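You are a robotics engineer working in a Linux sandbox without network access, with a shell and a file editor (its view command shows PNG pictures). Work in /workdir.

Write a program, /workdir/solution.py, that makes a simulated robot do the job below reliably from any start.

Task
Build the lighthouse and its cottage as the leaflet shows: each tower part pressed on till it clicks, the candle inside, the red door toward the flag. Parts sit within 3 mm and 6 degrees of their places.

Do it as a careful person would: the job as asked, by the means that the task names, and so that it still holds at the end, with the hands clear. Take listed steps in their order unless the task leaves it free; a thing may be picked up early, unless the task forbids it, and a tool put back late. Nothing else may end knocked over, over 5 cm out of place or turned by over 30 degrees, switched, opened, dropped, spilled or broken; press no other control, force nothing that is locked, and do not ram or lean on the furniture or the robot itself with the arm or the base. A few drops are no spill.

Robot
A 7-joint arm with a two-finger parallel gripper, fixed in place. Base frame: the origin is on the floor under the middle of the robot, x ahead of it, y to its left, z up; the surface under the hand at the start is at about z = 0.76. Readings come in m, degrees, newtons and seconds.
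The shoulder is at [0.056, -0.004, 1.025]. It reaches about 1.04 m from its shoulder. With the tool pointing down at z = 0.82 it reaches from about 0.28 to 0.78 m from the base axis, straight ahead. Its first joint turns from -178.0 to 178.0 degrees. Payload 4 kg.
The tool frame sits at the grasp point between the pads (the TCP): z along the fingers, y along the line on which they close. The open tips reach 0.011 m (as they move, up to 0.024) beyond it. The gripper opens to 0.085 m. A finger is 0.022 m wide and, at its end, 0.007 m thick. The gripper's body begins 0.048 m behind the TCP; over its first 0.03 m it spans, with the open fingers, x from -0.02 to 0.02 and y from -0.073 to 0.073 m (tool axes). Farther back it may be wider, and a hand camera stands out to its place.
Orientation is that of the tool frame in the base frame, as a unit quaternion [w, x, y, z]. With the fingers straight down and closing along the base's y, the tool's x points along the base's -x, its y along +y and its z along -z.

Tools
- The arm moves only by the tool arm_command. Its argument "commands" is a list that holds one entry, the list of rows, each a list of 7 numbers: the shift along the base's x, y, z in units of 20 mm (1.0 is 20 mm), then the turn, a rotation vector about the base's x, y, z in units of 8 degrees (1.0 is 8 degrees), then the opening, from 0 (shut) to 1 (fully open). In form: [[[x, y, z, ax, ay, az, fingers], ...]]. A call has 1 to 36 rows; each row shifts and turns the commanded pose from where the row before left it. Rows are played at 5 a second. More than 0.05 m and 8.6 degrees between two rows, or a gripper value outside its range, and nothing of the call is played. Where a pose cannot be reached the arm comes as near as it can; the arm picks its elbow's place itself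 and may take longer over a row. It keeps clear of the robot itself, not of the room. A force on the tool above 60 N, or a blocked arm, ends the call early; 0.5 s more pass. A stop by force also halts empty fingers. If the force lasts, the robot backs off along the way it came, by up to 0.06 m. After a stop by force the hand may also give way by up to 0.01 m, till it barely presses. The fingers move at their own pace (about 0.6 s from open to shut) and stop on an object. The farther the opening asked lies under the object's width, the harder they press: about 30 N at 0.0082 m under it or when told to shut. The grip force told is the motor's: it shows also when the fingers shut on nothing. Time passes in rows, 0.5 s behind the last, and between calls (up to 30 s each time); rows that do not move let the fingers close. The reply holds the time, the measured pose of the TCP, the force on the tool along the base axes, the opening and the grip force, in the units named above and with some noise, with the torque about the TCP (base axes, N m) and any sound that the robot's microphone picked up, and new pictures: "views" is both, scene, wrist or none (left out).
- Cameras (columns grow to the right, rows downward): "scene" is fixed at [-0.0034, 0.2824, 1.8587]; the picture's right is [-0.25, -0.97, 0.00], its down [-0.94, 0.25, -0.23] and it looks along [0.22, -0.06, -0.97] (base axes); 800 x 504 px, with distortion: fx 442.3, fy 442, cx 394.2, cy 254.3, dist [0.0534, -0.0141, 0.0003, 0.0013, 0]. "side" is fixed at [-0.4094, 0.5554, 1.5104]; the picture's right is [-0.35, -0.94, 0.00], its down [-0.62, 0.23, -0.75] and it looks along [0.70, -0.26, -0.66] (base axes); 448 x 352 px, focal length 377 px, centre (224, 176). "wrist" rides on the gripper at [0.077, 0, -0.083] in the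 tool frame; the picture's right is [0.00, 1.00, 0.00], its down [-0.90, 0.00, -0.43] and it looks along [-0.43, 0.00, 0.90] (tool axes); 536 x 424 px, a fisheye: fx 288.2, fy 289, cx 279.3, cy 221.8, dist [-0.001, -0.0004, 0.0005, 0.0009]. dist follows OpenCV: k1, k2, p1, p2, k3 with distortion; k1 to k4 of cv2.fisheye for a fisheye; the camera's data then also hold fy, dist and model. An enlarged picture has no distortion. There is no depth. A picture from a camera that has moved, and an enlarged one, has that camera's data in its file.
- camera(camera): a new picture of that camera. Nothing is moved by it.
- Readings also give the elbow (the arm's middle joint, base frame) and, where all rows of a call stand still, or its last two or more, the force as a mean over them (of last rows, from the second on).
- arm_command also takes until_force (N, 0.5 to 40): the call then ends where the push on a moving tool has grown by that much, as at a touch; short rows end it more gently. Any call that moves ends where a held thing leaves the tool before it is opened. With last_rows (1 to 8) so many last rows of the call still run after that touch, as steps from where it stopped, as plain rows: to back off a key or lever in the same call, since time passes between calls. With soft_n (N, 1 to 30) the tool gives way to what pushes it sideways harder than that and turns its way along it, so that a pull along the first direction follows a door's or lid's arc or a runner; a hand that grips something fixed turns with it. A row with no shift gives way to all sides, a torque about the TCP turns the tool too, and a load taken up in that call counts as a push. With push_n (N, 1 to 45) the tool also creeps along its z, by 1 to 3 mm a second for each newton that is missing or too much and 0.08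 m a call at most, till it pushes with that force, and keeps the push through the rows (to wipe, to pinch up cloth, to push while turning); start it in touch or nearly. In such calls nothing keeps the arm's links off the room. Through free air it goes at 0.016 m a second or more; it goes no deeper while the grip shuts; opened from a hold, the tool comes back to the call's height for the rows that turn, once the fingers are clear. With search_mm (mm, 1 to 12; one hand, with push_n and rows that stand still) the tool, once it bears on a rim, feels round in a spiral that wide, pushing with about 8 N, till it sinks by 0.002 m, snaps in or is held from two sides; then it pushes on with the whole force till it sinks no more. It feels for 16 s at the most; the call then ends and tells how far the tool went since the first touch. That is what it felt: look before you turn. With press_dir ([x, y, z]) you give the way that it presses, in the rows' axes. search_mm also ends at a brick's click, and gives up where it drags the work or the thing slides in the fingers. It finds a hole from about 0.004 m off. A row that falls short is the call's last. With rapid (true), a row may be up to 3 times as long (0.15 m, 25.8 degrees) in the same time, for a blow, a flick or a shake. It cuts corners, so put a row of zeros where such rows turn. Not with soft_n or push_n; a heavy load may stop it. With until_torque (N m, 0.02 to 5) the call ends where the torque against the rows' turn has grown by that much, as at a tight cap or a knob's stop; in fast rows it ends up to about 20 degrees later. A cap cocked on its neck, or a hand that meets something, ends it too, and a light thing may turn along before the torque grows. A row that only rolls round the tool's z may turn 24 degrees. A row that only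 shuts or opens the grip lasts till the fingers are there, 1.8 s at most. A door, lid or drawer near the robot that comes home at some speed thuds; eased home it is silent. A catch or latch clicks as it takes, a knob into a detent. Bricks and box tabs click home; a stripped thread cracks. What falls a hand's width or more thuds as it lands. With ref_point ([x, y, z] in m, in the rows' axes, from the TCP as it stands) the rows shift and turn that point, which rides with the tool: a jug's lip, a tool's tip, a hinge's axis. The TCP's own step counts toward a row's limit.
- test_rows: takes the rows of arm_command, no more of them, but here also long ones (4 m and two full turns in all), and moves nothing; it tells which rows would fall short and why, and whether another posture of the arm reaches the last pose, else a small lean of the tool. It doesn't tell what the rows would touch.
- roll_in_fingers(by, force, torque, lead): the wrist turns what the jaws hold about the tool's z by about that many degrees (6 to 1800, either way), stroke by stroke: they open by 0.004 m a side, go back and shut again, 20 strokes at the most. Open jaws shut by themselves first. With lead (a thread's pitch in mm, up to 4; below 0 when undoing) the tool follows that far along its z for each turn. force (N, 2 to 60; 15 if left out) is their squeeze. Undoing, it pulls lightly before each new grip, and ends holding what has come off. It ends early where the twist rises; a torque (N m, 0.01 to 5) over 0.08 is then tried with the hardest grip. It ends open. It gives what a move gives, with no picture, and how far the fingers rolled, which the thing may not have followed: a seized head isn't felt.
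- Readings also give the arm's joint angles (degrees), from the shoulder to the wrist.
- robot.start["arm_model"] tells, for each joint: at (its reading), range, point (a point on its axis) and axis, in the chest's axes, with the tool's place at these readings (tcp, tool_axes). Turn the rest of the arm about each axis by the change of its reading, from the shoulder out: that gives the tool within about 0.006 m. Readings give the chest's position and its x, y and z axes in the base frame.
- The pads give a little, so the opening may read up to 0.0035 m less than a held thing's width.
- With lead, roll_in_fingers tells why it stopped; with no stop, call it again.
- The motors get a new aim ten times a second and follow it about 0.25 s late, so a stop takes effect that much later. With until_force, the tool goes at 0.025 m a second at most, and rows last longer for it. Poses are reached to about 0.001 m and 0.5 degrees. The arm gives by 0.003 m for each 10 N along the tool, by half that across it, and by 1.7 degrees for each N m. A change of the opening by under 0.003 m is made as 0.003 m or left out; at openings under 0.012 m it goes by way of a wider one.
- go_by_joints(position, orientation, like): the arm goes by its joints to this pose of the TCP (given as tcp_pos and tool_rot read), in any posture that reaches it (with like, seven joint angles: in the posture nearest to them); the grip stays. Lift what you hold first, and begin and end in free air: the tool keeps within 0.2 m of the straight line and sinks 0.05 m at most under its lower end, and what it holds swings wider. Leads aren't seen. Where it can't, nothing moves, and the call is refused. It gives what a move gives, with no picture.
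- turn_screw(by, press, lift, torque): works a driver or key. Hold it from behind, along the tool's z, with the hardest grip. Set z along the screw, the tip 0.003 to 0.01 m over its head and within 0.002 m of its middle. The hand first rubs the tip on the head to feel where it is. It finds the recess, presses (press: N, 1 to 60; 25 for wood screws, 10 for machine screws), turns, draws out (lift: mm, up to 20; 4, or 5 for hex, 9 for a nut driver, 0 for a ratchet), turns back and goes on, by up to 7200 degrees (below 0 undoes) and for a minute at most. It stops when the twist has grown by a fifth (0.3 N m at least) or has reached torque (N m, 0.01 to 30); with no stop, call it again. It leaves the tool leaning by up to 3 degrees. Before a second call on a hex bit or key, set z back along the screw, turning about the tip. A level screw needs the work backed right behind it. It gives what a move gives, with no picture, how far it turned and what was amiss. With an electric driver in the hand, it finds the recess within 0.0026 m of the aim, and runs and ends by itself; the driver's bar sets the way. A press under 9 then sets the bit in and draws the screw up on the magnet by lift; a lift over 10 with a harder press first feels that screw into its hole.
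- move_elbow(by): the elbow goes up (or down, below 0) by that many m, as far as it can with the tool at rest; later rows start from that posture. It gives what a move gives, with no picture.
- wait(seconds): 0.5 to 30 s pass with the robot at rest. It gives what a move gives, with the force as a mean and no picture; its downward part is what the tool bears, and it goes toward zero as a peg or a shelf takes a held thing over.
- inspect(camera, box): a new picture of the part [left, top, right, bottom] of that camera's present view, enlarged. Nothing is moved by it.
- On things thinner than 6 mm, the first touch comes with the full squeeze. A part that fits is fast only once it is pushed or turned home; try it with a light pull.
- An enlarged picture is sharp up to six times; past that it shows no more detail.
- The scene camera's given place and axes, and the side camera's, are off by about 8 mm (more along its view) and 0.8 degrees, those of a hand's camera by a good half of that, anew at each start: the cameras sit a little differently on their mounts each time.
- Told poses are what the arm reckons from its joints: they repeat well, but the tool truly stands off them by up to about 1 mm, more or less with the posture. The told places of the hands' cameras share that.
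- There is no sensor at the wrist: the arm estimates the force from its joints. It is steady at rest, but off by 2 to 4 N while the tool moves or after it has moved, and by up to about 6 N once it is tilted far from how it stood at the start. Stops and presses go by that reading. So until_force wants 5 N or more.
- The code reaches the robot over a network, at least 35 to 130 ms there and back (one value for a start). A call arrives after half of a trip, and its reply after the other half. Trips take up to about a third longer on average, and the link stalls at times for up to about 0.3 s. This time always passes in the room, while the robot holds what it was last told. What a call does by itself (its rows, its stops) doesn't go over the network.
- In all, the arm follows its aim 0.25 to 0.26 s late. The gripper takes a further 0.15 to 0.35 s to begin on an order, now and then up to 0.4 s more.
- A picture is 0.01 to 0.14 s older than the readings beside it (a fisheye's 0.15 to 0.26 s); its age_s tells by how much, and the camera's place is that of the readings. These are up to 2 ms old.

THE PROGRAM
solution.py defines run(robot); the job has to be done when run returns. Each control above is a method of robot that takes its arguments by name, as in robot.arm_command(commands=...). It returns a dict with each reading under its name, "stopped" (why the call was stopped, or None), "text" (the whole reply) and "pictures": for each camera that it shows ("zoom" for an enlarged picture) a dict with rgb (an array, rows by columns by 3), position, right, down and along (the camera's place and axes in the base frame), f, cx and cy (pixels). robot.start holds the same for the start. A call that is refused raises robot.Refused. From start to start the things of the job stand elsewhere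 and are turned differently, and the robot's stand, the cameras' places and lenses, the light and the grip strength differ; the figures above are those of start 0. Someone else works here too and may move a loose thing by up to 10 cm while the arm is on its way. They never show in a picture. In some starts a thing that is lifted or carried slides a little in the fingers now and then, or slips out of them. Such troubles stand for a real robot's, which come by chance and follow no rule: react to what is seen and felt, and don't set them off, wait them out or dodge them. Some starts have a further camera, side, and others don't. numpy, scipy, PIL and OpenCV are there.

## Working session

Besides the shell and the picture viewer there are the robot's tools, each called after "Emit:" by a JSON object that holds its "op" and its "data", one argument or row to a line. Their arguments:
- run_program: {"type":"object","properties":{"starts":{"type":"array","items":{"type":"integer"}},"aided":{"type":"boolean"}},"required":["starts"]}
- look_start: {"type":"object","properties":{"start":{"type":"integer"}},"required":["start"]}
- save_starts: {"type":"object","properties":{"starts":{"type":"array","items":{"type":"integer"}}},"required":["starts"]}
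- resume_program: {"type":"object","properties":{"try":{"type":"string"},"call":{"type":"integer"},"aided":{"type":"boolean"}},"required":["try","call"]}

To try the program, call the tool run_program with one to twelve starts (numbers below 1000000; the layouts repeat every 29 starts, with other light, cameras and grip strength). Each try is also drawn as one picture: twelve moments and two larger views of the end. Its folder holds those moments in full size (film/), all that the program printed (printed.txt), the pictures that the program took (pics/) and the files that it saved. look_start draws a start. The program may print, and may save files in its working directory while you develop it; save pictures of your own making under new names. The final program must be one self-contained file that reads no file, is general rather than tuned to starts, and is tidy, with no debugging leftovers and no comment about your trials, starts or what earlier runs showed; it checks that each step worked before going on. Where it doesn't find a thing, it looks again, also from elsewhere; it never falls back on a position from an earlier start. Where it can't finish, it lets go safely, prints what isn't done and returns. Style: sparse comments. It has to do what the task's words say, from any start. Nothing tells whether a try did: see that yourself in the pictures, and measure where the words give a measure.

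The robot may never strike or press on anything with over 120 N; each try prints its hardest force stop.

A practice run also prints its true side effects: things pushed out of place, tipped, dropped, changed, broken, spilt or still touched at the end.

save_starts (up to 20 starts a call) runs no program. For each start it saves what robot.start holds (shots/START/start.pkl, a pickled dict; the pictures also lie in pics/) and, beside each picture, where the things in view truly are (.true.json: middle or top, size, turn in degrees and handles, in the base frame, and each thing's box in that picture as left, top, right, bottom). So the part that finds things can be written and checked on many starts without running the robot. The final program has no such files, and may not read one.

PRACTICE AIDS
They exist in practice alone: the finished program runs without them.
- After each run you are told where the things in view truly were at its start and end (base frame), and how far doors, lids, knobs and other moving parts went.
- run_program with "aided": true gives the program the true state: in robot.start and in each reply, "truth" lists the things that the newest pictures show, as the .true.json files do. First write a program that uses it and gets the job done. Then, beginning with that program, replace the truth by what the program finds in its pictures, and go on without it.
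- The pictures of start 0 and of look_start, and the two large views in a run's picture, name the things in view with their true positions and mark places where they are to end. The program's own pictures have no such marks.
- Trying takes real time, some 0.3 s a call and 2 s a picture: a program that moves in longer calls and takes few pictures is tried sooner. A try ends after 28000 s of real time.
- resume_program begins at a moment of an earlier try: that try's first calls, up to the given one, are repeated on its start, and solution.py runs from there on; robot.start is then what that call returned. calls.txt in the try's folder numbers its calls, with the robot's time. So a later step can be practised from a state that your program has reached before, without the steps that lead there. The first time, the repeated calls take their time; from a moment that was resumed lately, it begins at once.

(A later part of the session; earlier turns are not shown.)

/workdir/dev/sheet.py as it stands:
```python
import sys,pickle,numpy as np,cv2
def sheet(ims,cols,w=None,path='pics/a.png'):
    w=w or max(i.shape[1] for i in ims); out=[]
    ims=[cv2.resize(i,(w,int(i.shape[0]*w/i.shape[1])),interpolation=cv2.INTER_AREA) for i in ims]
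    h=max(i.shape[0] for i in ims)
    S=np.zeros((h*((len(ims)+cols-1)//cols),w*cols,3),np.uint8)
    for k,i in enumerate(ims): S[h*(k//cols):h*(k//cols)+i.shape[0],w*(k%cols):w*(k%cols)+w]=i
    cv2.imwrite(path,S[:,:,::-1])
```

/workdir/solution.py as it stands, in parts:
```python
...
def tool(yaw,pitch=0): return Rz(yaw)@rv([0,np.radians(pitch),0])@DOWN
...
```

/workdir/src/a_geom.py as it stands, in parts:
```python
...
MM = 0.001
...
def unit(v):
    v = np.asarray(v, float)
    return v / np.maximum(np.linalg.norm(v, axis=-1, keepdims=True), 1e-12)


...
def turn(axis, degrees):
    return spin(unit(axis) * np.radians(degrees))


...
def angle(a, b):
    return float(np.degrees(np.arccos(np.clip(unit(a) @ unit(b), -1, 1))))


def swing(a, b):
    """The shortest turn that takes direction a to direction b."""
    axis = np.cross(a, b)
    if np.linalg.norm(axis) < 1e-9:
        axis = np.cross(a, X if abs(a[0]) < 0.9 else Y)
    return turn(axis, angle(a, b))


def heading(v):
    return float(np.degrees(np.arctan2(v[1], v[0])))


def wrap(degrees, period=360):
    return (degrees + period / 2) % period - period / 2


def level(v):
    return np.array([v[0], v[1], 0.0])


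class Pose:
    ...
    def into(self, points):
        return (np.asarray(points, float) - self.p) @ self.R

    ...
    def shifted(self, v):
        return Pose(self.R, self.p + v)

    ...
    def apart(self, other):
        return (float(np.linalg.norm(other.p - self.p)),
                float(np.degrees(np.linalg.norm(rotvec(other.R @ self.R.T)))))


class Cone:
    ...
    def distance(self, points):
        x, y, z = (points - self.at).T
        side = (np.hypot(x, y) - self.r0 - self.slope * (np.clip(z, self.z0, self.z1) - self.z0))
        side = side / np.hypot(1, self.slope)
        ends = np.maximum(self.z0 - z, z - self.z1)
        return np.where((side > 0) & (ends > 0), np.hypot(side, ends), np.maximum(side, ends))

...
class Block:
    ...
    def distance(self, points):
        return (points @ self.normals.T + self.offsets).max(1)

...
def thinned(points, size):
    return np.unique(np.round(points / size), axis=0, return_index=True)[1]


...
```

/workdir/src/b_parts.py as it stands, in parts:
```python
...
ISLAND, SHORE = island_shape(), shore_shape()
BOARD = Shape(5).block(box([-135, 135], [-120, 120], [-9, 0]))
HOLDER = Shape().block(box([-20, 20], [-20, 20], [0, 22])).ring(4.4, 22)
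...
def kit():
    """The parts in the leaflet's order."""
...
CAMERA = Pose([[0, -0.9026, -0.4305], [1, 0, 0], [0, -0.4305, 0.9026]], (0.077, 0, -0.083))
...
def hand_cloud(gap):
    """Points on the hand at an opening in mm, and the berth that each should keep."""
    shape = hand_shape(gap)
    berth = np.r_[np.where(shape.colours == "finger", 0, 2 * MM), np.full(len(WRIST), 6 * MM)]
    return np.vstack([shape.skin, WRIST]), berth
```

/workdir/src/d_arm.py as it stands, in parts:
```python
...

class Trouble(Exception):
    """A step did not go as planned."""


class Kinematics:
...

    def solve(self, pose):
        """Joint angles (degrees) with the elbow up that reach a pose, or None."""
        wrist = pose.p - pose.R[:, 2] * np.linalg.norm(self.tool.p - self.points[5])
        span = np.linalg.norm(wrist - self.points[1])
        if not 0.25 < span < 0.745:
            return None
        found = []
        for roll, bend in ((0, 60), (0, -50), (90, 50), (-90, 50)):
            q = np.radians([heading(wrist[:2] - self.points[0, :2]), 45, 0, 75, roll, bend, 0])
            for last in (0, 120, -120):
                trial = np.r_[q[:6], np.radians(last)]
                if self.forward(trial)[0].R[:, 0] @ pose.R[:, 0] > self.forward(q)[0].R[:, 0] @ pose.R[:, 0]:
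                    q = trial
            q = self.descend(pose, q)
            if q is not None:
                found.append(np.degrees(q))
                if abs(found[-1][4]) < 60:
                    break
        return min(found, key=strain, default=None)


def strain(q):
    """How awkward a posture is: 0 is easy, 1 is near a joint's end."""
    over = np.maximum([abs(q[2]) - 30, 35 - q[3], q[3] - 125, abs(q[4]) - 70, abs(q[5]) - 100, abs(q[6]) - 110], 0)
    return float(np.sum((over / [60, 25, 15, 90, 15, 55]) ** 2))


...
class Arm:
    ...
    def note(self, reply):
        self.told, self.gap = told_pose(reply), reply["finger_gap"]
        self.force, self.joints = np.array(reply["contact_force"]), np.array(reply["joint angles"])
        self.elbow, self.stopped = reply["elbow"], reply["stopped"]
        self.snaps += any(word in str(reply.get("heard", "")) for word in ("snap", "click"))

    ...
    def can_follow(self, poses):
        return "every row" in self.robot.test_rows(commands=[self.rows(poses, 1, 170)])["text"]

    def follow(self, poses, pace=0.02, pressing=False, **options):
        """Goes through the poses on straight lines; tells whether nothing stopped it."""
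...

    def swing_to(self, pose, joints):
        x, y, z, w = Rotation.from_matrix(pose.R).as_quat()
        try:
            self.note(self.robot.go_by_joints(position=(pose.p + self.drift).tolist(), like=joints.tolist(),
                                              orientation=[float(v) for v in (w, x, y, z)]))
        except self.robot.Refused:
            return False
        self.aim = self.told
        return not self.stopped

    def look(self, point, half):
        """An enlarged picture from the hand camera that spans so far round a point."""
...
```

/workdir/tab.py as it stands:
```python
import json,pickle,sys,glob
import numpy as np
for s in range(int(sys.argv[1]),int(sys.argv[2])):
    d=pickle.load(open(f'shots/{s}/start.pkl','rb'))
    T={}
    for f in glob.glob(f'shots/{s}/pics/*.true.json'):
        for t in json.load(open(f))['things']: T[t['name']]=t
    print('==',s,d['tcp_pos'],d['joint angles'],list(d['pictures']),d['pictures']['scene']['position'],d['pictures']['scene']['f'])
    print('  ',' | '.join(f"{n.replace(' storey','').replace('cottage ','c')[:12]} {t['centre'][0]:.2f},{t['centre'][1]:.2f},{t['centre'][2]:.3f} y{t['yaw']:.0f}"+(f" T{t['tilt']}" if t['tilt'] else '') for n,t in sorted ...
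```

View /workdir/start0/pics/000_scene.png

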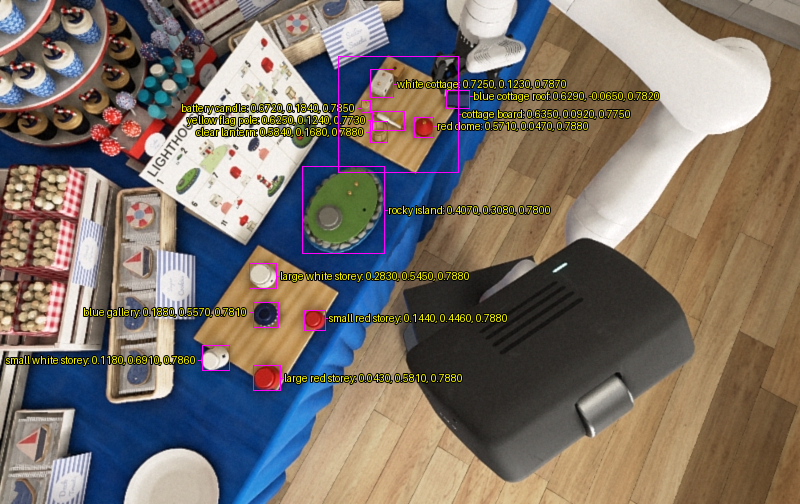

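```bash
cd /workdir && python3 tab.py 0 20 | cut -c1-620
```

```text
== 0 [0.4594, 0.0157, 1.1127] [-45.9, 33.0, -86.2, 79.4, 33.2, 96.8, 145.0] ['scene', 'wrist', 'side'] [-0.0034  0.2824  1.8587] 442.3
   battery cand 0.67,0.18,0.785 y149 | blue croof 0.63,-0.07,0.782 y73 | blue gallery 0.19,0.56,0.781 y-46 | clear lanter 0.58,0.17,0.788 y-144 | cboard 0.64,0.09,0.775 y-45 | large red 0.04,0.58,0.788 y36 | large white 0.28,0.55,0.788 y-46 | red dome 0.57,0.05,0.788 y141 | rocky island 0.41,0.31,0.780 y-50 | small red 0.14,0.45,0.788 y69 | small white 0.12,0.69,0.786 y85 T18 | white cottag 0.72,0.12,0.787 y138 | yellow flag  0.62,0.12,0.773 y-46 T90
== 1 [0.012, 0.4595, 1.0147] [95.2, 22.4, -0.8, 84.1, 0.4, 73.4, 84.0] ['scene', 'wrist', 'side'] [0.3212 0.0759 1.8876] 549.3
   battery cand 0.66,0.11,0.785 y155 | blue croof 0.72,0.04,0.782 y50 | blue gallery 0.17,0.53,0.779 y-133 T20 | clear lanter 0.72,0.29,0.788 y13 | large red 0.20,0.64,0.788 y170 | large white 0.35,0.62,0.788 y-43 | red dome 0.59,0.12,0.788 y-135 | rocky island 0.48,0.40,0.780 y-37 | small red 0.30,0.47,0.787 y-80 T22 | small white 0.16,0.72,0.788 y-149 | tower board 0.26,0.63,0.764 y-43 | white cottag 0.69,0.20,0.787 y-149 | yellow flag  0.79,0.10,0.770 y72 T90
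== 2 [0.4435, 0.3133, 1.0495] [38.0, 26.0, -1.7, 72.1, 0.8, 81.9, 140.3] ['scene', 'wrist', 'side'] [-0.041   0.387   1.7931] 577.8
   battery cand 0.42,0.25,0.785 y-173 | blue croof 0.64,0.08,0.779 y42 T17 | blue gallery 0.14,0.65,0.781 y-50 | clear lanter 0.56,0.37,0.788 y-72 | cboard 0.58,0.22,0.775 y-47 | large red 0.17,0.53,0.788 y-135 | large white 0.23,0.63,0.788 y-50 | lighthouse l 0.56,0.60,0.893 y-45 | red dome 0.67,0.24,0.788 y-53 | rocky island 0.37,0.47,0.780 y-45 | small red 0.10,0.59,0.788 y-149 | small white 0.10,0.72,0.788 y-102 | white cottag 0.56,0.27,0.787 y146 | yellow flag  0.66,0.16,0.773 y-138 T90
== 3 [0.4641, 0.1351, 1.0479] [-15.6, 23.8, -50.6, 85.3, 18.5, 79.6, 144.1] ['scene', 'wrist', 'side'] [ 0.4024 -0.0404  1.8734] 445.4
   battery cand 0.72,0.29,0.785 y-4 | blue croof 0.72,0.01,0.782 y163 | blue gallery 0.27,0.64,0.781 y-13 | clear lanter 0.53,0.15,0.784 y-12 T15 | cboard 0.73,0.14,0.775 y-45 | large red 0.18,0.52,0.788 y-112 | large white 0.34,0.56,0.788 y-102 | red dome 0.66,0.25,0.788 y56 | rocky island 0.48,0.36,0.780 y48 | small red 0.11,0.57,0.786 y151 T21 | small white 0.36,0.46,0.786 y-131 T16 | white cottag 0.75,0.17,0.787 y-10 | yellow flag  0.84,0.03,0.764 y174 T90
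== 4 [0.2995, 0.348, 1.094] [58.2, 15.0, 4.0, 80.0, -1.1, 85.1, 125.6] ['scene', 'wrist', 'side'] [0.2124 0.2246 1.8661] 537.5
   battery cand 0.65,0.20,0.785 y131 | blue croof 0.69,0.04,0.782 y-88 | blue gallery 0.25,0.63,0.781 y-47 | clear lanter 0.70,0.24,0.788 y52 | large red 0.07,0.64,0.786 y87 T14 | large white 0.33,0.57,0.788 y77 | red dome 0.61,0.07,0.786 y-143 T18 | rocky island 0.47,0.39,0.780 y-23 | small red 0.24,0.46,0.788 y7 | small white 0.21,0.75,0.788 y-131 | tower board 0.25,0.63,0.764 y-47 | white cottag 0.77,0.14,0.787 y75 | yellow flag  0.61,0.17,0.773 y-149 T90
== 5 [0.0229, 0.4285, 1.0111] [94.0, 18.5, -1.0, 90.7, 0.3, 70.8, 84.9] ['scene', 'wrist', 'side'] [0.4359 0.5645 1.8539] 572.1
   battery cand 0.60,0.16,0.785 y-63 | blue croof 0.72,0.11,0.782 y-49 | blue gallery 0.22,0.67,0.781 y-44 | clear lanter 0.59,0.31,0.788 y-80 | large red 0.13,0.71,0.788 y91 | large white 0.18,0.58,0.788 y116 | red dome 0.64,0.05,0.786 y-40 T17 | rocky island 0.42,0.43,0.780 y-44 | small red 0.30,0.55,0.786 y59 T22 | small white 0.09,0.64,0.788 y130 | tower board 0.22,0.67,0.764 y-44 | white cottag 0.70,0.28,0.787 y-128 | yellow flag  0.69,0.34,0.772 y149 T90
== 6 [0.4736, 0.0681, 1.0838] [-32.1, 26.9, -66.3, 80.8, 24.5, 87.8, 147.4] ['scene', 'wrist', 'side'] [0.0492 0.351  1.853 ] 419.5
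   battery cand 0.48,0.17,0.785 y132 | blue croof 0.68,0.10,0.782 y118 | blue gallery 0.07,0.68,0.781 y-38 | clear lanter 0.53,0.26,0.785 y33 T23 | cboard 0.63,0.16,0.775 y-47 | large red 0.07,0.55,0.787 y-73 T17 | large white 0.30,0.56,0.788 y107 | red dome 0.52,0.12,0.788 y-162 | rocky island 0.41,0.41,0.780 y-44 | small red 0.00,0.63,0.786 y-9 T18 | small white 0.21,0.67,0.788 y-5 | white cottag 0.62,0.20,0.787 y-83 | yellow flag  0.70,0.24,0.773 y38 T90
== 7 [0.4553, 0.0647, 1.0748] [-34.4, 23.3, -64.3, 85.5, 20.9, 84.3, 149.9] ['scene', 'wrist', 'side'] [ 0.3665 -0.1648  2.1417] 609.0
   battery cand 0.77,0.21,0.785 y-67 | blue croof 0.73,0.02,0.782 y-136 | blue gallery 0.32,0.46,0.781 y35 | clear lanter 0.70,0.25,0.788 y-91 | cboard 0.73,0.14,0.775 y-47 | large red 0.12,0.63,0.786 y-57 T17 | large white 0.42,0.53,0.787 y-128 T16 | red dome 0.66,0.07,0.788 y-53 | rocky island 0.53,0.37,0.780 y-44 | small red 0.20,0.53,0.788 y-173 | small white 0.23,0.68,0.788 y90 | white cottag 0.74,0.16,0.787 y-65 | yellow flag  0.57,0.14,0.770 y-69 T90
== 8 [0.0992, 0.3628, 1.086] [83.2, 7.4, -0.5, 91.1, 0.0, 81.5, 96.3] ['scene', 'wrist', 'side'] [0.2513 0.0511 1.8008] 479.8
   battery cand 0.61,0.24,0.785 y-54 | blue croof 0.64,0.17,0.781 y-104 T13 | blue gallery 0.12,0.66,0.781 y122 | clear lanter 0.53,0.31,0.788 y36 | large red 0.02,0.72,0.788 y-65 | large white 0.26,0.71,0.788 y-42 | red dome 0.50,0.21,0.788 y1 | rocky island 0.37,0.51,0.780 y-47 | small red 0.21,0.61,0.788 y124 | small white 0.16,0.78,0.788 y101 | white cottag 0.55,0.43,0.787 y-65 | yellow flag  0.63,0.36,0.770 y92 T90
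== 9 [0.4481, 0.1656, 1.0684] [-9.4, 21.5, -47.4, 82.9, 15.8, 82.5, 142.0] ['scene', 'wrist', 'side'] [0.3355 0.0717 1.9181] 566.8
   battery cand 0.61,0.10,0.785 y-120 | blue croof 0.79,0.01,0.782 y170 | blue gallery 0.31,0.58,0.781 y-170 | clear lanter 0.72,0.25,0.788 y-127 | cboard 0.73,0.14,0.775 y-45 | large red 0.13,0.61,0.788 y63 | large white 0.41,0.52,0.787 y-70 T17 | red dome 0.67,0.09,0.788 y-45 | rocky island 0.51,0.35,0.780 y140 | small red 0.16,0.55,0.788 y-127 | small white 0.23,0.67,0.788 y-92 | white cottag 0.77,0.14,0.787 y78 | yellow flag  0.89,0.10,0.764 y119 T90
== 10 [0.002, 0.376, 1.0977] [98.0, 9.5, -0.7, 86.5, 0.2, 84.3, 81.3] ['scene', 'wrist', 'side'] [0.2823 0.2157 1.9298] 651.1
   battery cand 0.74,0.04,0.785 y54 | blue croof 0.71,0.21,0.782 y87 | blue gallery 0.19,0.64,0.781 y160 | clear lanter 0.64,0.27,0.788 y95 | large red 0.35,0.53,0.785 y-38 T14 | large white 0.38,0.60,0.788 y119 | red dome 0.63,0.12,0.785 y6 T16 | rocky island 0.53,0.44,0.780 y-43 | small red 0.29,0.58,0.788 y-46 | small white 0.23,0.79,0.788 y158 | white cottag 0.78,0.30,0.787 y88 | yellow flag  0.86,0.13,0.766 y-82 T83
== 11 [0.3245, 0.3259, 1.0702] [51.3, 15.0, 0.7, 84.3, -0.2, 80.6, 129.5] ['scene', 'wrist', 'side'] [ 0.1806 -0.0296  2.1351] 668.9
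   battery cand 0.71,0.01,0.785 y92 | blue croof 0.74,0.12,0.782 y135 | blue gallery 0.24,0.62,0.781 y-45 | clear lanter 0.63,0.32,0.786 y143 T25 | large red 0.15,0.66,0.788 y103 | large white 0.33,0.55,0.788 y-148 | red dome 0.75,0.23,0.788 y157 | rocky island 0.45,0.39,0.780 y-103 | small red 0.21,0.48,0.788 y103 | small white 0.18,0.58,0.788 y-53 | tower board 0.24,0.62,0.764 y-45 | white cottag 0.54,0.18,0.787 y-98 | yellow flag  0.66,0.21,0.773 y-83 T90
== 12 [0.3979, 0.182, 1.0506] [-1.7, 14.4, -38.2, 92.4, 9.2, 76.5, 142.3] ['scene', 'wrist', 'side'] [0.3667 0.0022 1.8204] 487.0
   battery cand 0.67,0.17,0.785 y-44 | blue croof 0.59,0.14,0.782 y89 | blue gallery 0.10,0.62,0.781 y44 | clear lanter 0.67,0.31,0.788 y42 | cboard 0.70,0.16,0.775 y-45 | large red 0.18,0.53,0.788 y35 | large white 0.25,0.64,0.788 y147 | red dome 0.59,0.26,0.786 y133 T17 | rocky island 0.49,0.43,0.780 y-42 | small red 0.27,0.48,0.788 y53 | small white 0.22,0.72,0.788 y38 | white cottag 0.72,0.07,0.787 y126 | yellow flag  0.66,0.20,0.773 y-104 T90
== 13 [0.1663, 0.448, 1.0348] [77.0, 21.6, 0.8, 81.7, -0.3, 76.8, 103.7] ['scene', 'wrist', 'side'] [ 0.3173 -0.0354  1.8224] 483.9
   battery cand 0.64,0.09,0.785 y40 | blue croof 0.67,0.04,0.782 y-126 | blue gallery 0.17,0.62,0.781 y-45 | clear lanter 0.53,0.24,0.788 y-44 | large red 0.02,0.59,0.787 y-44 T19 | large white 0.19,0.43,0.784 y27 T10 | red dome 0.60,0.17,0.788 y69 | rocky island 0.40,0.37,0.780 y148 | small red 0.11,0.55,0.788 y-126 | small white 0.14,0.73,0.788 y57 | tower board 0.17,0.62,0.764 y-45 | white cottag 0.62,0.32,0.787 y-12 | yellow flag  0.58,0.08,0.773 y83 T90
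== 14 [0.2153, 0.3085, 1.1099] [62.4, 4.4, -0.7, 90.2, 0.0, 85.4, 116.9] ['scene', 'wrist', 'side'] [-0.0534  0.1427  2.1799] 668.9
   battery cand 0.43,0.26,0.780 y51 T27 | blue croof 0.61,0.06,0.782 y-36 | blue gallery 0.14,0.66,0.781 y-45 | clear lanter 0.47,0.20,0.788 y-21 | large red 0.03,0.61,0.788 y-1 | large white 0.22,0.62,0.788 y-53 | red dome 0.54,0.16,0.788 y-147 | rocky island 0.32,0.41,0.780 y122 | small red 0.09,0.52,0.787 y-1 T23 | small white 0.13,0.75,0.788 y-45 | white cottag 0.67,0.26,0.787 y-67 | yellow flag  0.70,0.19,0.773 y-82 T90
== 15 [0.4524, 0.0847, 1.0319] [-31.5, 25.5, -63.9, 91.8, 23.3, 77.4, 144.4] ['scene', 'wrist', 'side'] [0.465  0.0783 1.8211] 399.3
   battery cand 0.67,0.26,0.785 y140 | blue croof 0.76,0.15,0.782 y117 | blue gallery 0.26,0.66,0.781 y-79 | clear lanter 0.62,0.30,0.788 y-150 | cboard 0.69,0.23,0.775 y-46 | large red 0.13,0.71,0.788 y77 | large white 0.37,0.62,0.788 y-101 | red dome 0.63,0.15,0.788 y-8 | rocky island 0.46,0.44,0.780 y-38 | small red 0.26,0.52,0.786 y-111 T20 | small white 0.19,0.58,0.786 y-87 T16 | white cottag 0.72,0.09,0.787 y-37 | yellow flag  0.79,0.23,0.773 y-22 T90
== 16 [0.3648, 0.28, 1.0886] [37.0, 14.2, -7.2, 82.3, 1.8, 83.6, 135.9] ['scene', 'wrist', 'side'] [0.2695 0.1278 1.8974] 631.6
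   battery cand 0.61,0.25,0.785 y17 | blue croof 0.48,0.32,0.780 y35 T15 | blue gallery 0.18,0.70,0.781 y-46 | clear lanter 0.70,0.12,0.786 y145 T25 | cboard 0.62,0.24,0.775 y-45 | large red 0.01,0.70,0.785 y-69 T14 | large white 0.27,0.66,0.788 y-50 | red dome 0.59,0.18,0.788 y-73 | rocky island 0.37,0.47,0.780 y-49 | small red 0.21,0.59,0.788 y96 | small white 0.10,0.60,0.786 y-155 T19 | white cottag 0.50,0.23,0.787 y-140 | yellow flag  0.79,0.23,0.764 y134 T90
== 17 [0.4305, 0.161, 1.1044] [0.2, 14.9, -31.1, 80.7, 7.6, 86.5, 149.1] ['scene', 'wrist', 'side'] [0.0295 0.3311 1.8457] 448.8
   battery cand 0.70,0.33,0.785 y72 | blue croof 0.58,0.10,0.780 y110 T13 | blue gallery 0.19,0.68,0.781 y-44 | clear lanter 0.51,0.31,0.788 y26 | cboard 0.62,0.24,0.775 y-45 | large red 0.04,0.67,0.788 y141 | large white 0.28,0.67,0.788 y-44 | red dome 0.52,0.16,0.785 y119 T16 | rocky island 0.42,0.45,0.780 y-128 | small red 0.25,0.61,0.788 y135 | small white 0.14,0.57,0.788 y64 | white cottag 0.63,0.24,0.787 y-134 | yellow flag  0.72,0.15,0.772 y-62 T90
== 18 [0.1459, 0.3465, 1.0975] [75.3, 6.1, -0.6, 90.5, 0.1, 83.3, 104.1] ['scene', 'wrist', 'side'] [0.0382 0.3958 1.7761] 533.1
   battery cand 0.63,0.18,0.785 y87 | blue croof 0.68,0.21,0.782 y126 | blue gallery 0.34,0.56,0.781 y-179 | clear lanter 0.69,0.30,0.788 y3 | large red 0.24,0.59,0.788 y115 | large white 0.24,0.45,0.786 y-30 T14 | red dome 0.60,0.12,0.788 y63 | rocky island 0.47,0.41,0.780 y-42 | small red 0.14,0.55,0.785 y138 T17 | small white 0.20,0.75,0.788 y93 | tower board 0.25,0.62,0.764 y-43 | white cottag 0.75,0.26,0.787 y-138 | yellow flag  0.65,0.07,0.772 y-55 T90
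== 19 [0.4358, 0.1466, 1.1135] [-6.1, 15.6, -37.2, 79.2, 9.4, 88.3, 149.6] ['scene', 'wrist', 'side'] [0.4426 0.2853 1.9076] 537.1
   battery cand 0.44,0.24,0.772 y-136 T91 | blue croof 0.69,0.04,0.780 y11 T12 | blue gallery 0.08,0.61,0.781 y-139 | clear lanter 0.56,-0.02,0.785 y137 T19 | cboard 0.58,0.14,0.775 y-44 | large red 0.19,0.47,0.788 y97 | large white 0.21,0.58,0.788 y51 | red dome 0.47,0.11,0.788 y-45 | rocky island 0.40,0.39,0.780 y-46 | small red 0.10,0.52,0.788 y109 | small white 0.08,0.72,0.786 y-121 T16 | white cottag 0.59,0.27,0.787 y-54 | yellow flag  0.61,0.07,0.773 y5 T90
```

```bash
cd /workdir && cat > src/f_world.py <<'EOF'


# ---------------------------------------------------------------- the table

class World:
    """What is known of the table and the things on it."""

    def __init__(self):
        self.table, self.parts = 0.76, kit()
        self.island, self.holder, self.boards, self.clutter = None, None, [], None

    def ground(self):
        bodies = [(BOARD, board) for board in self.boards] + [(HOLDER, self.holder)]
        return [body for body in bodies + [(SHORE, self.island), (ISLAND, self.island)] if body[1]]

    def bodies(self, without=None):
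        return self.ground() + [(part.shape, part.pose) for part in self.parts if part.pose and part is not without]

    def room(self, points, bodies, reach=0.05):
        """How far each point is from the table and the bodies, up to reach."""
        room = np.minimum(points[:, 2] - self.table, reach)
        for shape, pose in bodies:
            near = np.linalg.norm(points - pose(shape.middle), axis=1) < shape.radius + reach
            if near.any():
                room[near] = np.minimum(room[near], shape.distance(pose.into(points[near])))
        return room
EOF
cat > src/h_move.py <<'EOF'


# ---------------------------------------------------------------- getting about

def hand_turn(direction, roll, at):
    """The tool's axes for fingers along direction; at roll 0 the camera is on the side away from the robot."""
    return swing(-Z, direction) @ turn(Z, heading(at) + roll) @ np.diag([1, -1, -1])


def roll_of(pose):
    return wrap(heading(swing(pose.R[:, 2], -Z) @ pose.R[:, 0]) - heading(pose.p))


class Mover(Arm):
    """Takes the hand, and what it holds, round the known things."""

    def __init__(self, robot, world):
        super().__init__(robot)
        self.world, self.load = world, np.zeros((0, 3))

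    def route(self, goal, floor, whole_turn):
        start = self.pose
        roll, rolled = roll_of(start), roll_of(goal) + whole_turn - roll_of(start)
        first, last = start.R[:, 2], goal.R[:, 2]
        n = int(max(start.apart(goal)[0] / 0.035, abs(rolled) / 14, angle(first, last) / 7)) + 1
        poses = []
        for share in np.linspace(0, 1, n + 1):
            p = start.p + (goal.p - start.p) * share
            p[2] = max(p[2], floor)
            poses.append(self.model.pulled_in(Pose(hand_turn(unit(first + (last - first) * share),
                                                             roll + rolled * share, p), p)))
        return poses

    def berth(self, poses):
        points = hand_cloud(round(self.gap / MM))[0]
        points = np.vstack([points[thinned(points, 0.012)], self.load])
        points = np.vstack([pose(points) for pose in poses])
        return self.world.room(points, self.world.bodies()).min()

    def travel(self, goal, berth=0.025):
        """Goes to a pose in free air on the lowest clear way."""
        low = min(self.pose.p[2], goal.p[2])
        for whole_turn in (0, -360 * np.sign(roll_of(goal) - roll_of(self.pose))):
            for floor in low + np.arange(0, 0.36, 0.02):
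                poses = self.route(goal, floor, whole_turn)
                if self.berth(poses) >= berth:
                    break
            if self.can_follow(poses + [goal]):
                if not self.follow(poses + [goal], 0.036):
                    raise Trouble("the arm was stopped on its way")
                return
        raise Trouble("the arm finds no way")

    def vantage(self, point, distance, side=Z, roll=0):
        """A pose from which the camera sees a point from about that side, or None."""
        for pull, extra in itertools.product((0, 0.15, 0.3, 0.45, 0.6, 0.8), (0, 35, -35)):
            back = unit(unit(side) - pull * unit(level(point)))
            R = hand_turn(-back, roll + extra, point) @ turn(Y, 12)
            pose = Pose(R, point + back * distance - R @ CAMERA.p)
            joints = self.model.solve(pose)
            if joints is not None and strain(joints) < 0.5 and self.berth([pose]) > 0.025:
                return pose
        return None
EOF
python3 - <<'EOF'
import re
p='/workdir/src/d_arm.py'
s=open(p).read()
s=s.replace('''    def solve(self, pose):
        """Joint angles (degrees) with the elbow up that reach a pose, or None."""
        wrist = pose.p - pose.R[:, 2] * np.linalg.norm(self.tool.p - self.points[5])
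        span = np.linalg.norm(wrist - self.points[1])
        if not 0.25 < span < 0.745:
            return None
''','''    def wrist(self, pose):
        """Where the wrist is for a pose, seen from the shoulder."""
        return pose.p - pose.R[:, 2] * np.linalg.norm(self.tool.p - self.points[5]) - self.points[1]

    def pulled_in(self, pose):
        wrist = self.wrist(pose)
        over = np.hypot(*wrist[:2]) - np.sqrt(max(SPAN ** 2 - wrist[2] ** 2, 0.01))
        return pose.shifted(-max(over, 0) * unit(level(wrist)))

    def solve(self, pose):
        """Joint angles (degrees) with the elbow up that reach a pose, or None."""
        wrist = self.wrist(pose)
        if not 0.25 < np.linalg.norm(wrist) < SPAN:
            return None
''').replace("heading(wrist[:2] - self.points[0, :2])","heading(wrist)").replace('''class Trouble(Exception):''','''SPAN = 0.745


class Trouble(Exception):''')
open(p,'w').write(s)
EOF
git init -q . 2>/dev/null; mv src/d_arm.py src/e_arm.py
cat > dev/e4.py <<'EOF'

import pickle
def run(robot):
    world=World(); arm=Mover(robot,world); out=[]; T={t['name']:t for t in robot.start['truth']}
    print(list(robot.start.keys()))
    inspect=robot.inspect
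    def spy(**kw):
        r=inspect(**kw)
        for t in r.get('truth',[]): T[t['name']]=t
        out.append(dict(pic=r['pictures']['zoom'],told=(arm.told.R,arm.told.p),gap=arm.gap,kw=kw,joints=arm.joints))
        return r
    class R:
        def __getattr__(s,k): return spy if k=='inspect' else getattr(robot,k)
    arm.robot=R()
    def tag(t): out[-1]['tag']=t
    h,w=robot.start['pictures']['scene']['rgb'].shape[:2]
    spy(camera='scene',box=[0,0,w,h]); tag('scene')
    def go(pt,d,side,roll,half,t):
        P=arm.vantage(pt,d,side,roll)
        if P is None: print('no vantage',t); return
        try: arm.travel(P)
        except Trouble as e: print(t,e); return
        if half: arm.look(pt,half)
        else: spy(camera='wrist',box=[20,0,516,300])
        tag(t); print(t,arm.joints,np.round(np.array(arm.pose.apart(P))*[1e3,1],1),round(angle(P.R[:,2],-Z)))
    c=np.array(T['rocky island']['centre']); c[2]=.79; out_=unit(level(c)); left=np.cross(Z,out_)
    go(c,.40,Z,0,0,'wide')
    arm.look(c,.14); tag('cal')
    go(c,.21,Z+.5*left,75,.09,'cal')
    go(c,.32,Z-.5*out_,20,.09,'cal')
    go(c,.21,Z-.5*left,-75,.09,'cal')
    go(c,.19,Z,-10,.09,'cal')
    for b,names in (('tower board',['large red storey','small white storey','blue gallery']),('cottage board',['clear lantern','yellow flag pole','battery candle','white cottage'])):
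        if b not in T:
            c2=c+(.31*np.array([-.707,.707,0]) if b[0]=='t' else .31*np.array([.707,-.707,0]))
        else: c2=np.array(T[b]['centre'])
        c2[2]=.775; o=unit(level(c2)); l=np.cross(Z,o)
        go(c2,.42,Z+.35*l,0,.235,b); go(c2,.42,Z-.35*l,0,.235,b)
        if b[0]=='t': names=[n for n in T if ('storey' in n or 'gallery' in n) and T[n]['tilt']][:1]+['large white storey']
        for n in names:
            p=np.array(T[n]['centre']); o=unit(level(p)); l=np.cross(Z,o)
            go(p,.2,Z+.6*l-.2*o,40,.065,n); go(p,.2,Z-.6*l-.2*o,-40,.065,n)
    for o in out:
        o['pic']={k:v for k,v in o['pic'].items()}
    pickle.dump(dict(views=out,truth=T),open('views.pkl','wb'))
    print('\n'*3000)
EOF
cat src/a_geom.py src/b_parts.py src/c_vision.py src/e_arm.py src/f_world.py src/h_move.py dev/e4.py > solution.py && python3 -c "import solution"
```

```text
(no output)
```

Emit:
{"op": "run_program", "data": {
  "starts": [0,9],
  "aided": true
}}

```text
start 0: the program ran to its end; ended at 89 s after 62 calls; force stops 0; side effects: none; picture: runs/008_start0/film.png
truly, at the start (base frame, m): rocky island middle [0.407, 0.308, 0.78], turned -50.0 degrees; battery candle middle [0.672, 0.184, 0.785], turned 149.0 degrees; white cottage middle [0.725, 0.123, 0.787], turned 138.0 degrees; blue cottage roof middle [0.629, -0.065, 0.782], turned 73.0 degrees; yellow flag pole middle [0.625, 0.124, 0.773], turned -46.0 degrees; large white storey middle [0.283, 0.545, 0.788], turned -46.0 degrees; large red storey middle [0.043, 0.581, 0.788], turned 36.0 degrees; small white storey middle [0.118, 0.691, 0.786], turned 85.0 degrees; small red storey middle [0.144, 0.446, 0.788], turned 69.0 degrees; blue gallery middle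 [0.188, 0.557, 0.781], turned -46.0 degrees; clear lantern middle [0.584, 0.168, 0.788], turned -144.0 degrees; red dome middle [0.571, 0.047, 0.788], turned 141.0 degrees; cottage board middle [0.635, 0.092, 0.775], turned -45.0 degrees
truly, at the end (base frame, m): rocky island middle [0.407, 0.308, 0.78], turned -50.0 degrees; battery candle middle [0.672, 0.184, 0.785], turned 149.0 degrees; white cottage middle [0.725, 0.123, 0.787], turned 138.0 degrees; blue cottage roof middle [0.629, -0.065, 0.782], turned 73.0 degrees; yellow flag pole middle [0.625, 0.124, 0.773], turned -46.0 degrees; large white storey middle [0.283, 0.545, 0.788], turned -46.0 degrees; large red storey middle [0.043, 0.581, 0.788], turned 36.0 degrees; small white storey middle [0.118, 0.691, 0.786], turned 85.0 degrees; small red storey middle [0.144, 0.446, 0.788], turned 69.0 degrees; blue gallery middle [0.188, 0.557, 0.781], turned -46.0 degrees; clear lantern middle [0.584, 0.168, 0.788], turned -144.0 degrees; red dome middle [0.571, 0.047, 0.788], turned 141.0 degrees; cottage board middle [0.635, 0.092, 0.775], turned -45.0 degrees; striped menu card middle [0.871, 0.158, 0.799], turned -76.0 degrees; wrapped whale biscuit middle [0.947, 0.191, 0.831], turned -74.0 degrees; wrapped whale biscuit middle [0.947, 0.191, 0.813], turned -74.0 degrees

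start 9: the program ran to its end; ended at 93 s after 65 calls; force stops 0; side effects: none; picture: runs/008_start9/film.png
truly, at the start (base frame, m): rocky island middle [0.505, 0.349, 0.78], turned 140.0 degrees; battery candle middle [0.606, 0.103, 0.785], turned -120.0 degrees; white cottage middle [0.769, 0.139, 0.787], turned 78.0 degrees; blue cottage roof middle [0.788, 0.013, 0.782], turned 170.0 degrees; yellow flag pole middle [0.891, 0.105, 0.764], turned 119.0 degrees; large white storey middle [0.414, 0.517, 0.787], turned -70.0 degrees; large red storey middle [0.128, 0.614, 0.788], turned 63.0 degrees; small white storey middle [0.233, 0.673, 0.788], turned -92.0 degrees; small red storey middle [0.163, 0.545, 0.788], turned -127.0 degrees; blue gallery middle [0.309, 0.579, 0.781], turned -170.0 degrees; clear lantern middle [0.72, 0.252, 0.788], turned -127.0 degrees; red dome middle [0.673, 0.094, 0.788], turned -45.0 degrees; cottage board middle [0.726, 0.14, 0.775], turned -45.0 degrees
truly, at the end (base frame, m): rocky island middle [0.505, 0.349, 0.78], turned 140.0 degrees; battery candle middle [0.606, 0.103, 0.785], turned -120.0 degrees; white cottage middle [0.769, 0.139, 0.787], turned 78.0 degrees; blue cottage roof middle [0.788, 0.013, 0.782], turned 170.0 degrees; yellow flag pole middle [0.891, 0.105, 0.764], turned 119.0 degrees; large white storey middle [0.414, 0.517, 0.787], turned -70.0 degrees; large red storey middle [0.128, 0.614, 0.788], turned 63.0 degrees; small white storey middle [0.233, 0.673, 0.788], turned -92.0 degrees; small red storey middle [0.163, 0.545, 0.788], turned -127.0 degrees; blue gallery middle [0.309, 0.579, 0.781], turned -170.0 degrees; clear lantern middle [0.72, 0.252, 0.788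], turned -127.0 degrees; red dome middle [0.673, 0.094, 0.788], turned -45.0 degrees; cottage board middle [0.726, 0.14, 0.775], turned -45.0 degrees; striped menu card middle [0.977, 0.194, 0.799], turned -76.0 degrees; wrapped whale biscuit middle [1.053, 0.226, 0.831], turned -74.0 degrees; wrapped whale biscuit middle [1.053, 0.226, 0.813], turned -74.0 degrees
```

```bash
cd /workdir; ls runs; for r in runs/008* runs/009*; do grep -v '^$' $r/printed.txt | cut -c1-300; done
```

```text
002_start1
003_start1
004_start2
005_start2
006_start2
007_start2
008_start0
008_start9
['stopped', 'text', 'clock', 'tcp_pos', 'tool_rot', 'contact_force', 'moment', 'finger_gap', 'finger_force', 'joint angles', 'elbow', 'chest position', 'chest axes', 'truth', 'pictures', 'arm_model']
wide [ -4.9   9.3 -55.6  93.4  10.7  69.9 -15.1] [1.  0.2] 12
cal [ 17.8  39.7 -56.1  97.4  49.2  72.9  22.8] [1.4 0.3] 15
no vantage cal
cal [  7.8  30.2 -34.6 100.5   2.2  50.6 -78. ] [2.4 0.3] 15
cal [ 17.7  24.3 -38.1 118.3  34.8  36.  -52.2] [1.4 0.2] 12
tower board [ 79.4  36.1 -46.3  64.1  46.9  95.4 -45.7] [2.3 0.2] 23
tower board [ 17.4  36.4 -67.5  75.4  16.1  74.2  -8.9] [1.8 0.1] 23
small white storey [ 80.3  51.6 -39.8  76.8  66.   68.6 -14.2] [1.2 0.2] 30
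small white storey [ 44.2  54.3 -54.6  83.9  29.   39.4 -58.6] [1.5 0.2] 30
large white storey [ 60.8  41.3 -40.8  98.7  65.6  63.5 -27.4] [1.5 0.4] 30
large white storey [ 16.1  45.3 -57.2 105.1  27.1  29.  -59.9] [0.9 0.3] 30
cottage board [ 10.7  33.4 -43.1  67.6  44.4  90.7 -40. ] [1.7 0.1] 23
cottage board [-45.4  38.  -61.   69.2  13.5  77.7  -1.2] [2.2 0.2] 23
clear lantern [ 10.3  36.  -39.4 108.6  66.7  57.1 -29.7] [1.7 0.3] 30
clear lantern [-38.6  43.2 -58.7 110.6  23.9  27.7 -52.9] [1.5 0.3] 30
yellow flag pole [  6.3  39.6 -36.9 104.7  68.3  56.5 -28.2] [1.8 0.3] 30
yellow flag pole [-40.1  46.7 -55.8 105.9  24.8  28.3 -52.1] [1.6 0.2] 30
battery candle [ 10.3  44.2 -37.4  92.4  66.2  60.4 -19.2] [3.5 0.1] 30
battery candle [-29.5  50.1 -54.4  93.2  23.6  35.7 -51.3] [1.4 0.2] 30
white cottage [  4.6  47.9 -37.6  83.5  65.4  63.3 -13.1] [1.4 0.2] 30
white cottage [-31.7  53.1 -53.3  84.9  23.8  40.3 -50.4] [1.8 0.1] 30
['stopped', 'text', 'clock', 'tcp_pos', 'tool_rot', 'contact_force', 'moment', 'finger_gap', 'finger_force', 'joint angles', 'elbow', 'chest position', 'chest axes', 'truth', 'pictures', 'arm_model']
wide [ 26.2  19.4 -18.8  76.6   8.3  73.2 -10.5] [0.8 0.1] 12
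cal [ 32.5  41.8 -26.2  76.4  34.3  70.6  44.1] [2.1 0.2] 15
cal [-14.2   6.  -49.6 134.8  -2.8   3.5  24.6] [1.8 0.1] 38
cal [ 26.7  37.7  -5.   79.7 -14.   61.3 -65.3] [2.4 0.4] 15
cal [ 34.   30.6 -10.6 100.1  14.   39.2 -28. ] [2.5 0.3] 12
tower board [ 84.8  37.4 -16.5  53.2  32.7  90.9 -31.5] [1.8 0.2] 23
tower board [ 32.1  32.3 -29.4  64.8  -5.3  76.3   6.9] [1.3 0.4] 23
large white storey [ 67.6  37.7  -8.1  93.8  47.   48.4 -11.1] [1.4 0.3] 30
large white storey [ 19.8  39.6 -32.7  98.   -8.7  30.4 -28. ] [1.3 0.2] 30
large white storey [ 66.9  38.   -9.2  93.2  47.3  49.  -11.3] [1.4 0.2] 30
large white storey [ 19.7  39.7 -33.2  97.9  -7.8  30.3 -29.1] [1.3 0.3] 30
cottage board [ 30.1  42.8  -6.4  42.   26.9  91.4 -20.4] [2.  0.5] 23
cottage board [-16.9  42.9 -22.9  44.2  -5.6  86.8   9.5] [1.8 0.1] 23
clear lantern [31.6 45.  -6.2 78.1 41.8 50.9  1.7] [1.7 0.4] 30
clear lantern [ -6.7  47.  -26.1  78.9  -9.5  41.5 -26.7] [1.3 0.3] 30
yellow flag pole [16.7 65.2 -6.1 38.6 35.  64.7 19.1] [0.6 0.3] 30
yellow flag pole [-10.2  66.4 -22.9  38.8  -4.6  60.6 -31.2] [1.8 0.5] 30
battery candle [ 27.4  30.1  -3.  109.4  49.5  39.8 -15.7] [1.1 0.3] 30
battery candle [-32.9  35.  -36.3 109.4 -13.3  27.2 -18.3] [1.4 0.3] 30
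white cottage [20.1 47.1 -8.5 74.2 42.7 52.8  3.4] [1.8 0.2] 30
white cottage [-15.5  48.8 -25.7  75.3  -9.   43.  -26.7] [1.2 0.4] 30grep: runs/009*/printed.txt: No such file or directory
```

```bash
cd /workdir && cat > dev/s1.py <<'EOF'
import sys; sys.path.insert(0,'dev')
from sheet import *
d=pickle.load(open(sys.argv[1],'rb'))
V=d['views']; print([ (v['tag'],v['pic']['rgb'].shape[:2],round(v['pic']['f'])) for v in V])
idx=[int(a) for a in sys.argv[4:]]
sheet([V[i]['pic']['rgb'] for i in idx],int(sys.argv[2]),int(sys.argv[3]))
EOF
python3 dev/s1.py runs/008_start9/views.pkl 3 536 1 2 7 13 14 17
```

```text
[('scene', (506, 800), 574), ('wide', (536, 536), 125), ('cal', (536, 536), 676), ('cal', (536, 536), 532), ('cal', (536, 536), 868), ('cal', (536, 536), 531), ('cal', (536, 536), 471), ('tower board', (536, 536), 372), ('tower board', (536, 536), 374), ('large white storey', (536, 536), 736), ('large white storey', (536, 536), 729), ('large white storey', (536, 536), 738), ('large white storey', (536, 536), 730), ('cottage board', (536, 536), 373), ('cottage board', (536, 536), 372), ('clear lantern', (536, 536), 732), ('clear lantern', (536, 536), 731), ('yellow flag pole', (536, 536), 732), ('yellow flag pole', (536, 536), 737), ('battery candle', (536, 536), 733), ('battery candle', (536, 536), 734), ('white cottage', (536, 536), 731), ('white cottage', (536, 536), 733)]
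```

View /workdir/pics/a.png

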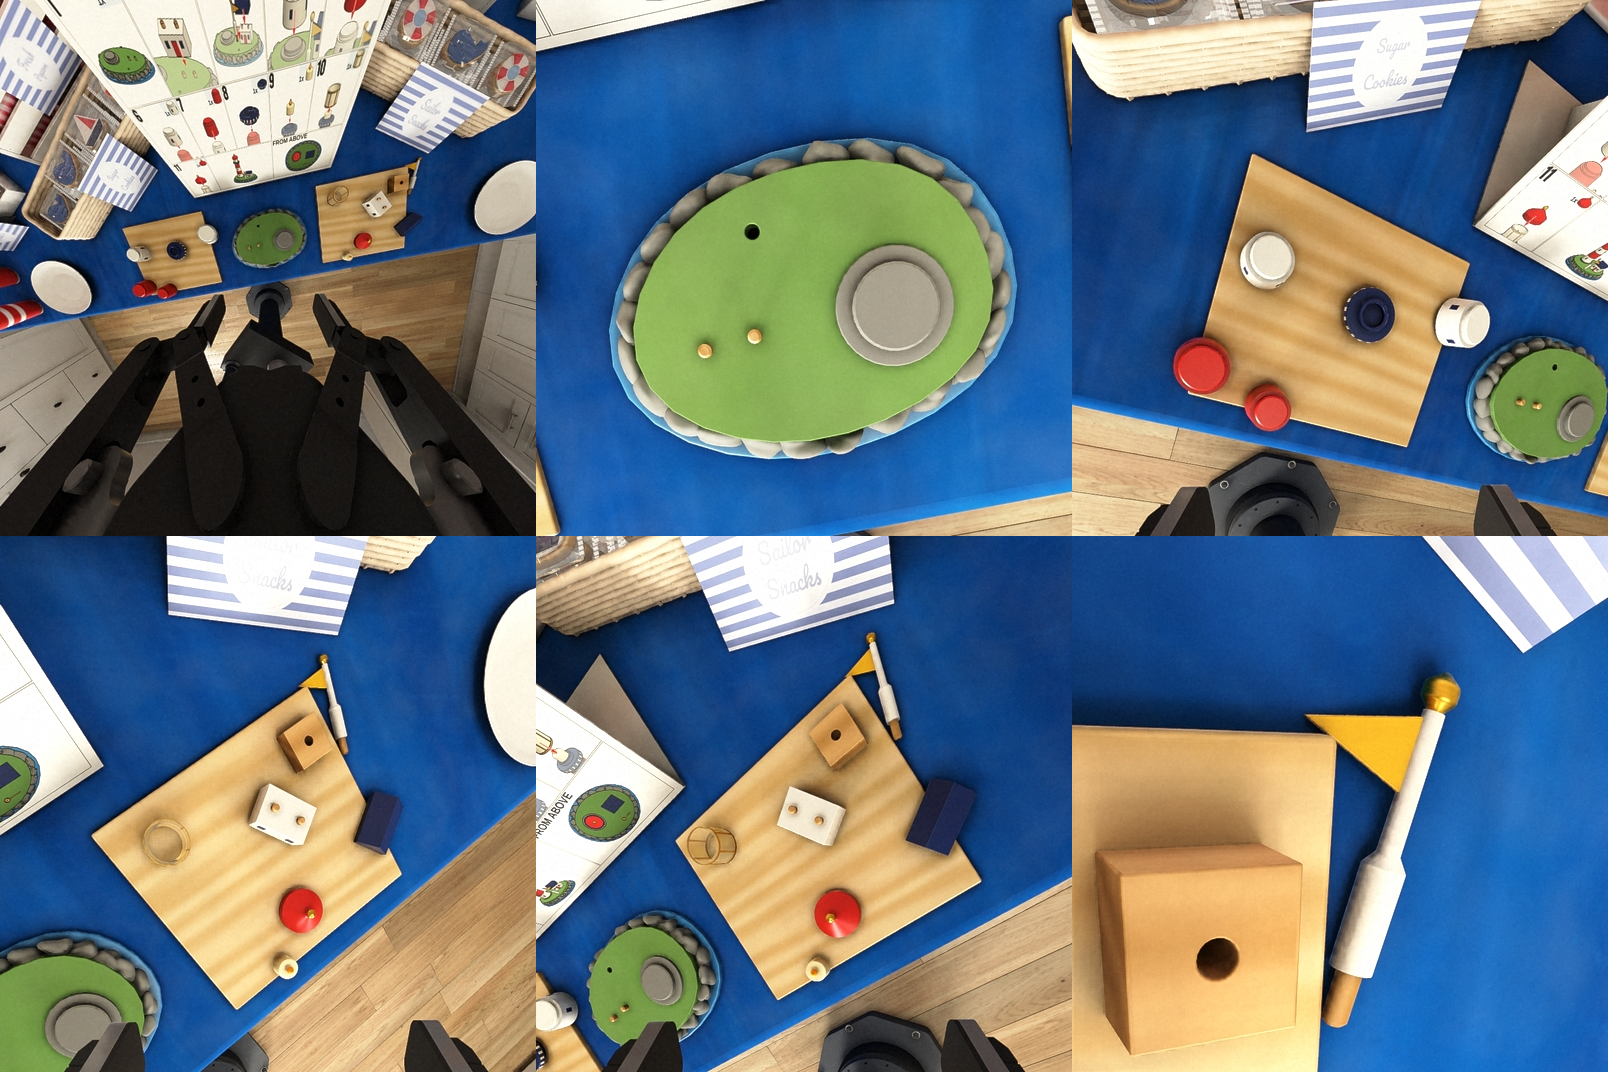

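```bash
cd /workdir && python3 - <<'EOF'
p='src/h_move.py'
s=open(p).read()
s=s.replace('''        low = min(self.pose.p[2], goal.p[2])
''','''        if abs(self.joints[2]) > 35:
            self.raise_elbow()
        low = min(self.pose.p[2], goal.p[2])
''')
open(p,'w').write(s)
p='src/e_arm.py'
s=open(p).read()
s=s.replace('''    def swing_to(self''','''    def raise_elbow(self):
        try:
            self.note(self.robot.move_elbow(by=0.25))
        except self.robot.Refused:
            return
        self.aim = self.told

    def swing_to(self''')
open(p,'w').write(s)
p='dev/e4.py'
s=open(p).read()
s=s.replace("[20,0,516,300]","[76,0,460,300]").replace("go(c,.32,Z-.5*out_,20,.09,'cal')","go(c,.30,Z-.2*out_+.3*left,20,.09,'cal')").replace("['clear lantern','yellow flag pole','battery candle','white cottage']","['clear lantern','yellow flag pole',['battery candle','white cottage','red dome','blue cottage roof']]")
s=s.replace("[:1]+['large white storey']","[:1] or ['large white storey']").replace("            p=np.array(T[n]","            if isinstance(n,list): n=max(n,key=lambda k:T[k]['tilt']+np.random.rand())\n            p=np.array(T[n]")
open(p,'w').write(s)
EOF
cat src/a_geom.py src/b_parts.py src/c_vision.py src/e_arm.py src/f_world.py src/h_move.py dev/e4.py > solution.py && python3 -c "import solution"
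```

```text
(no output)
```

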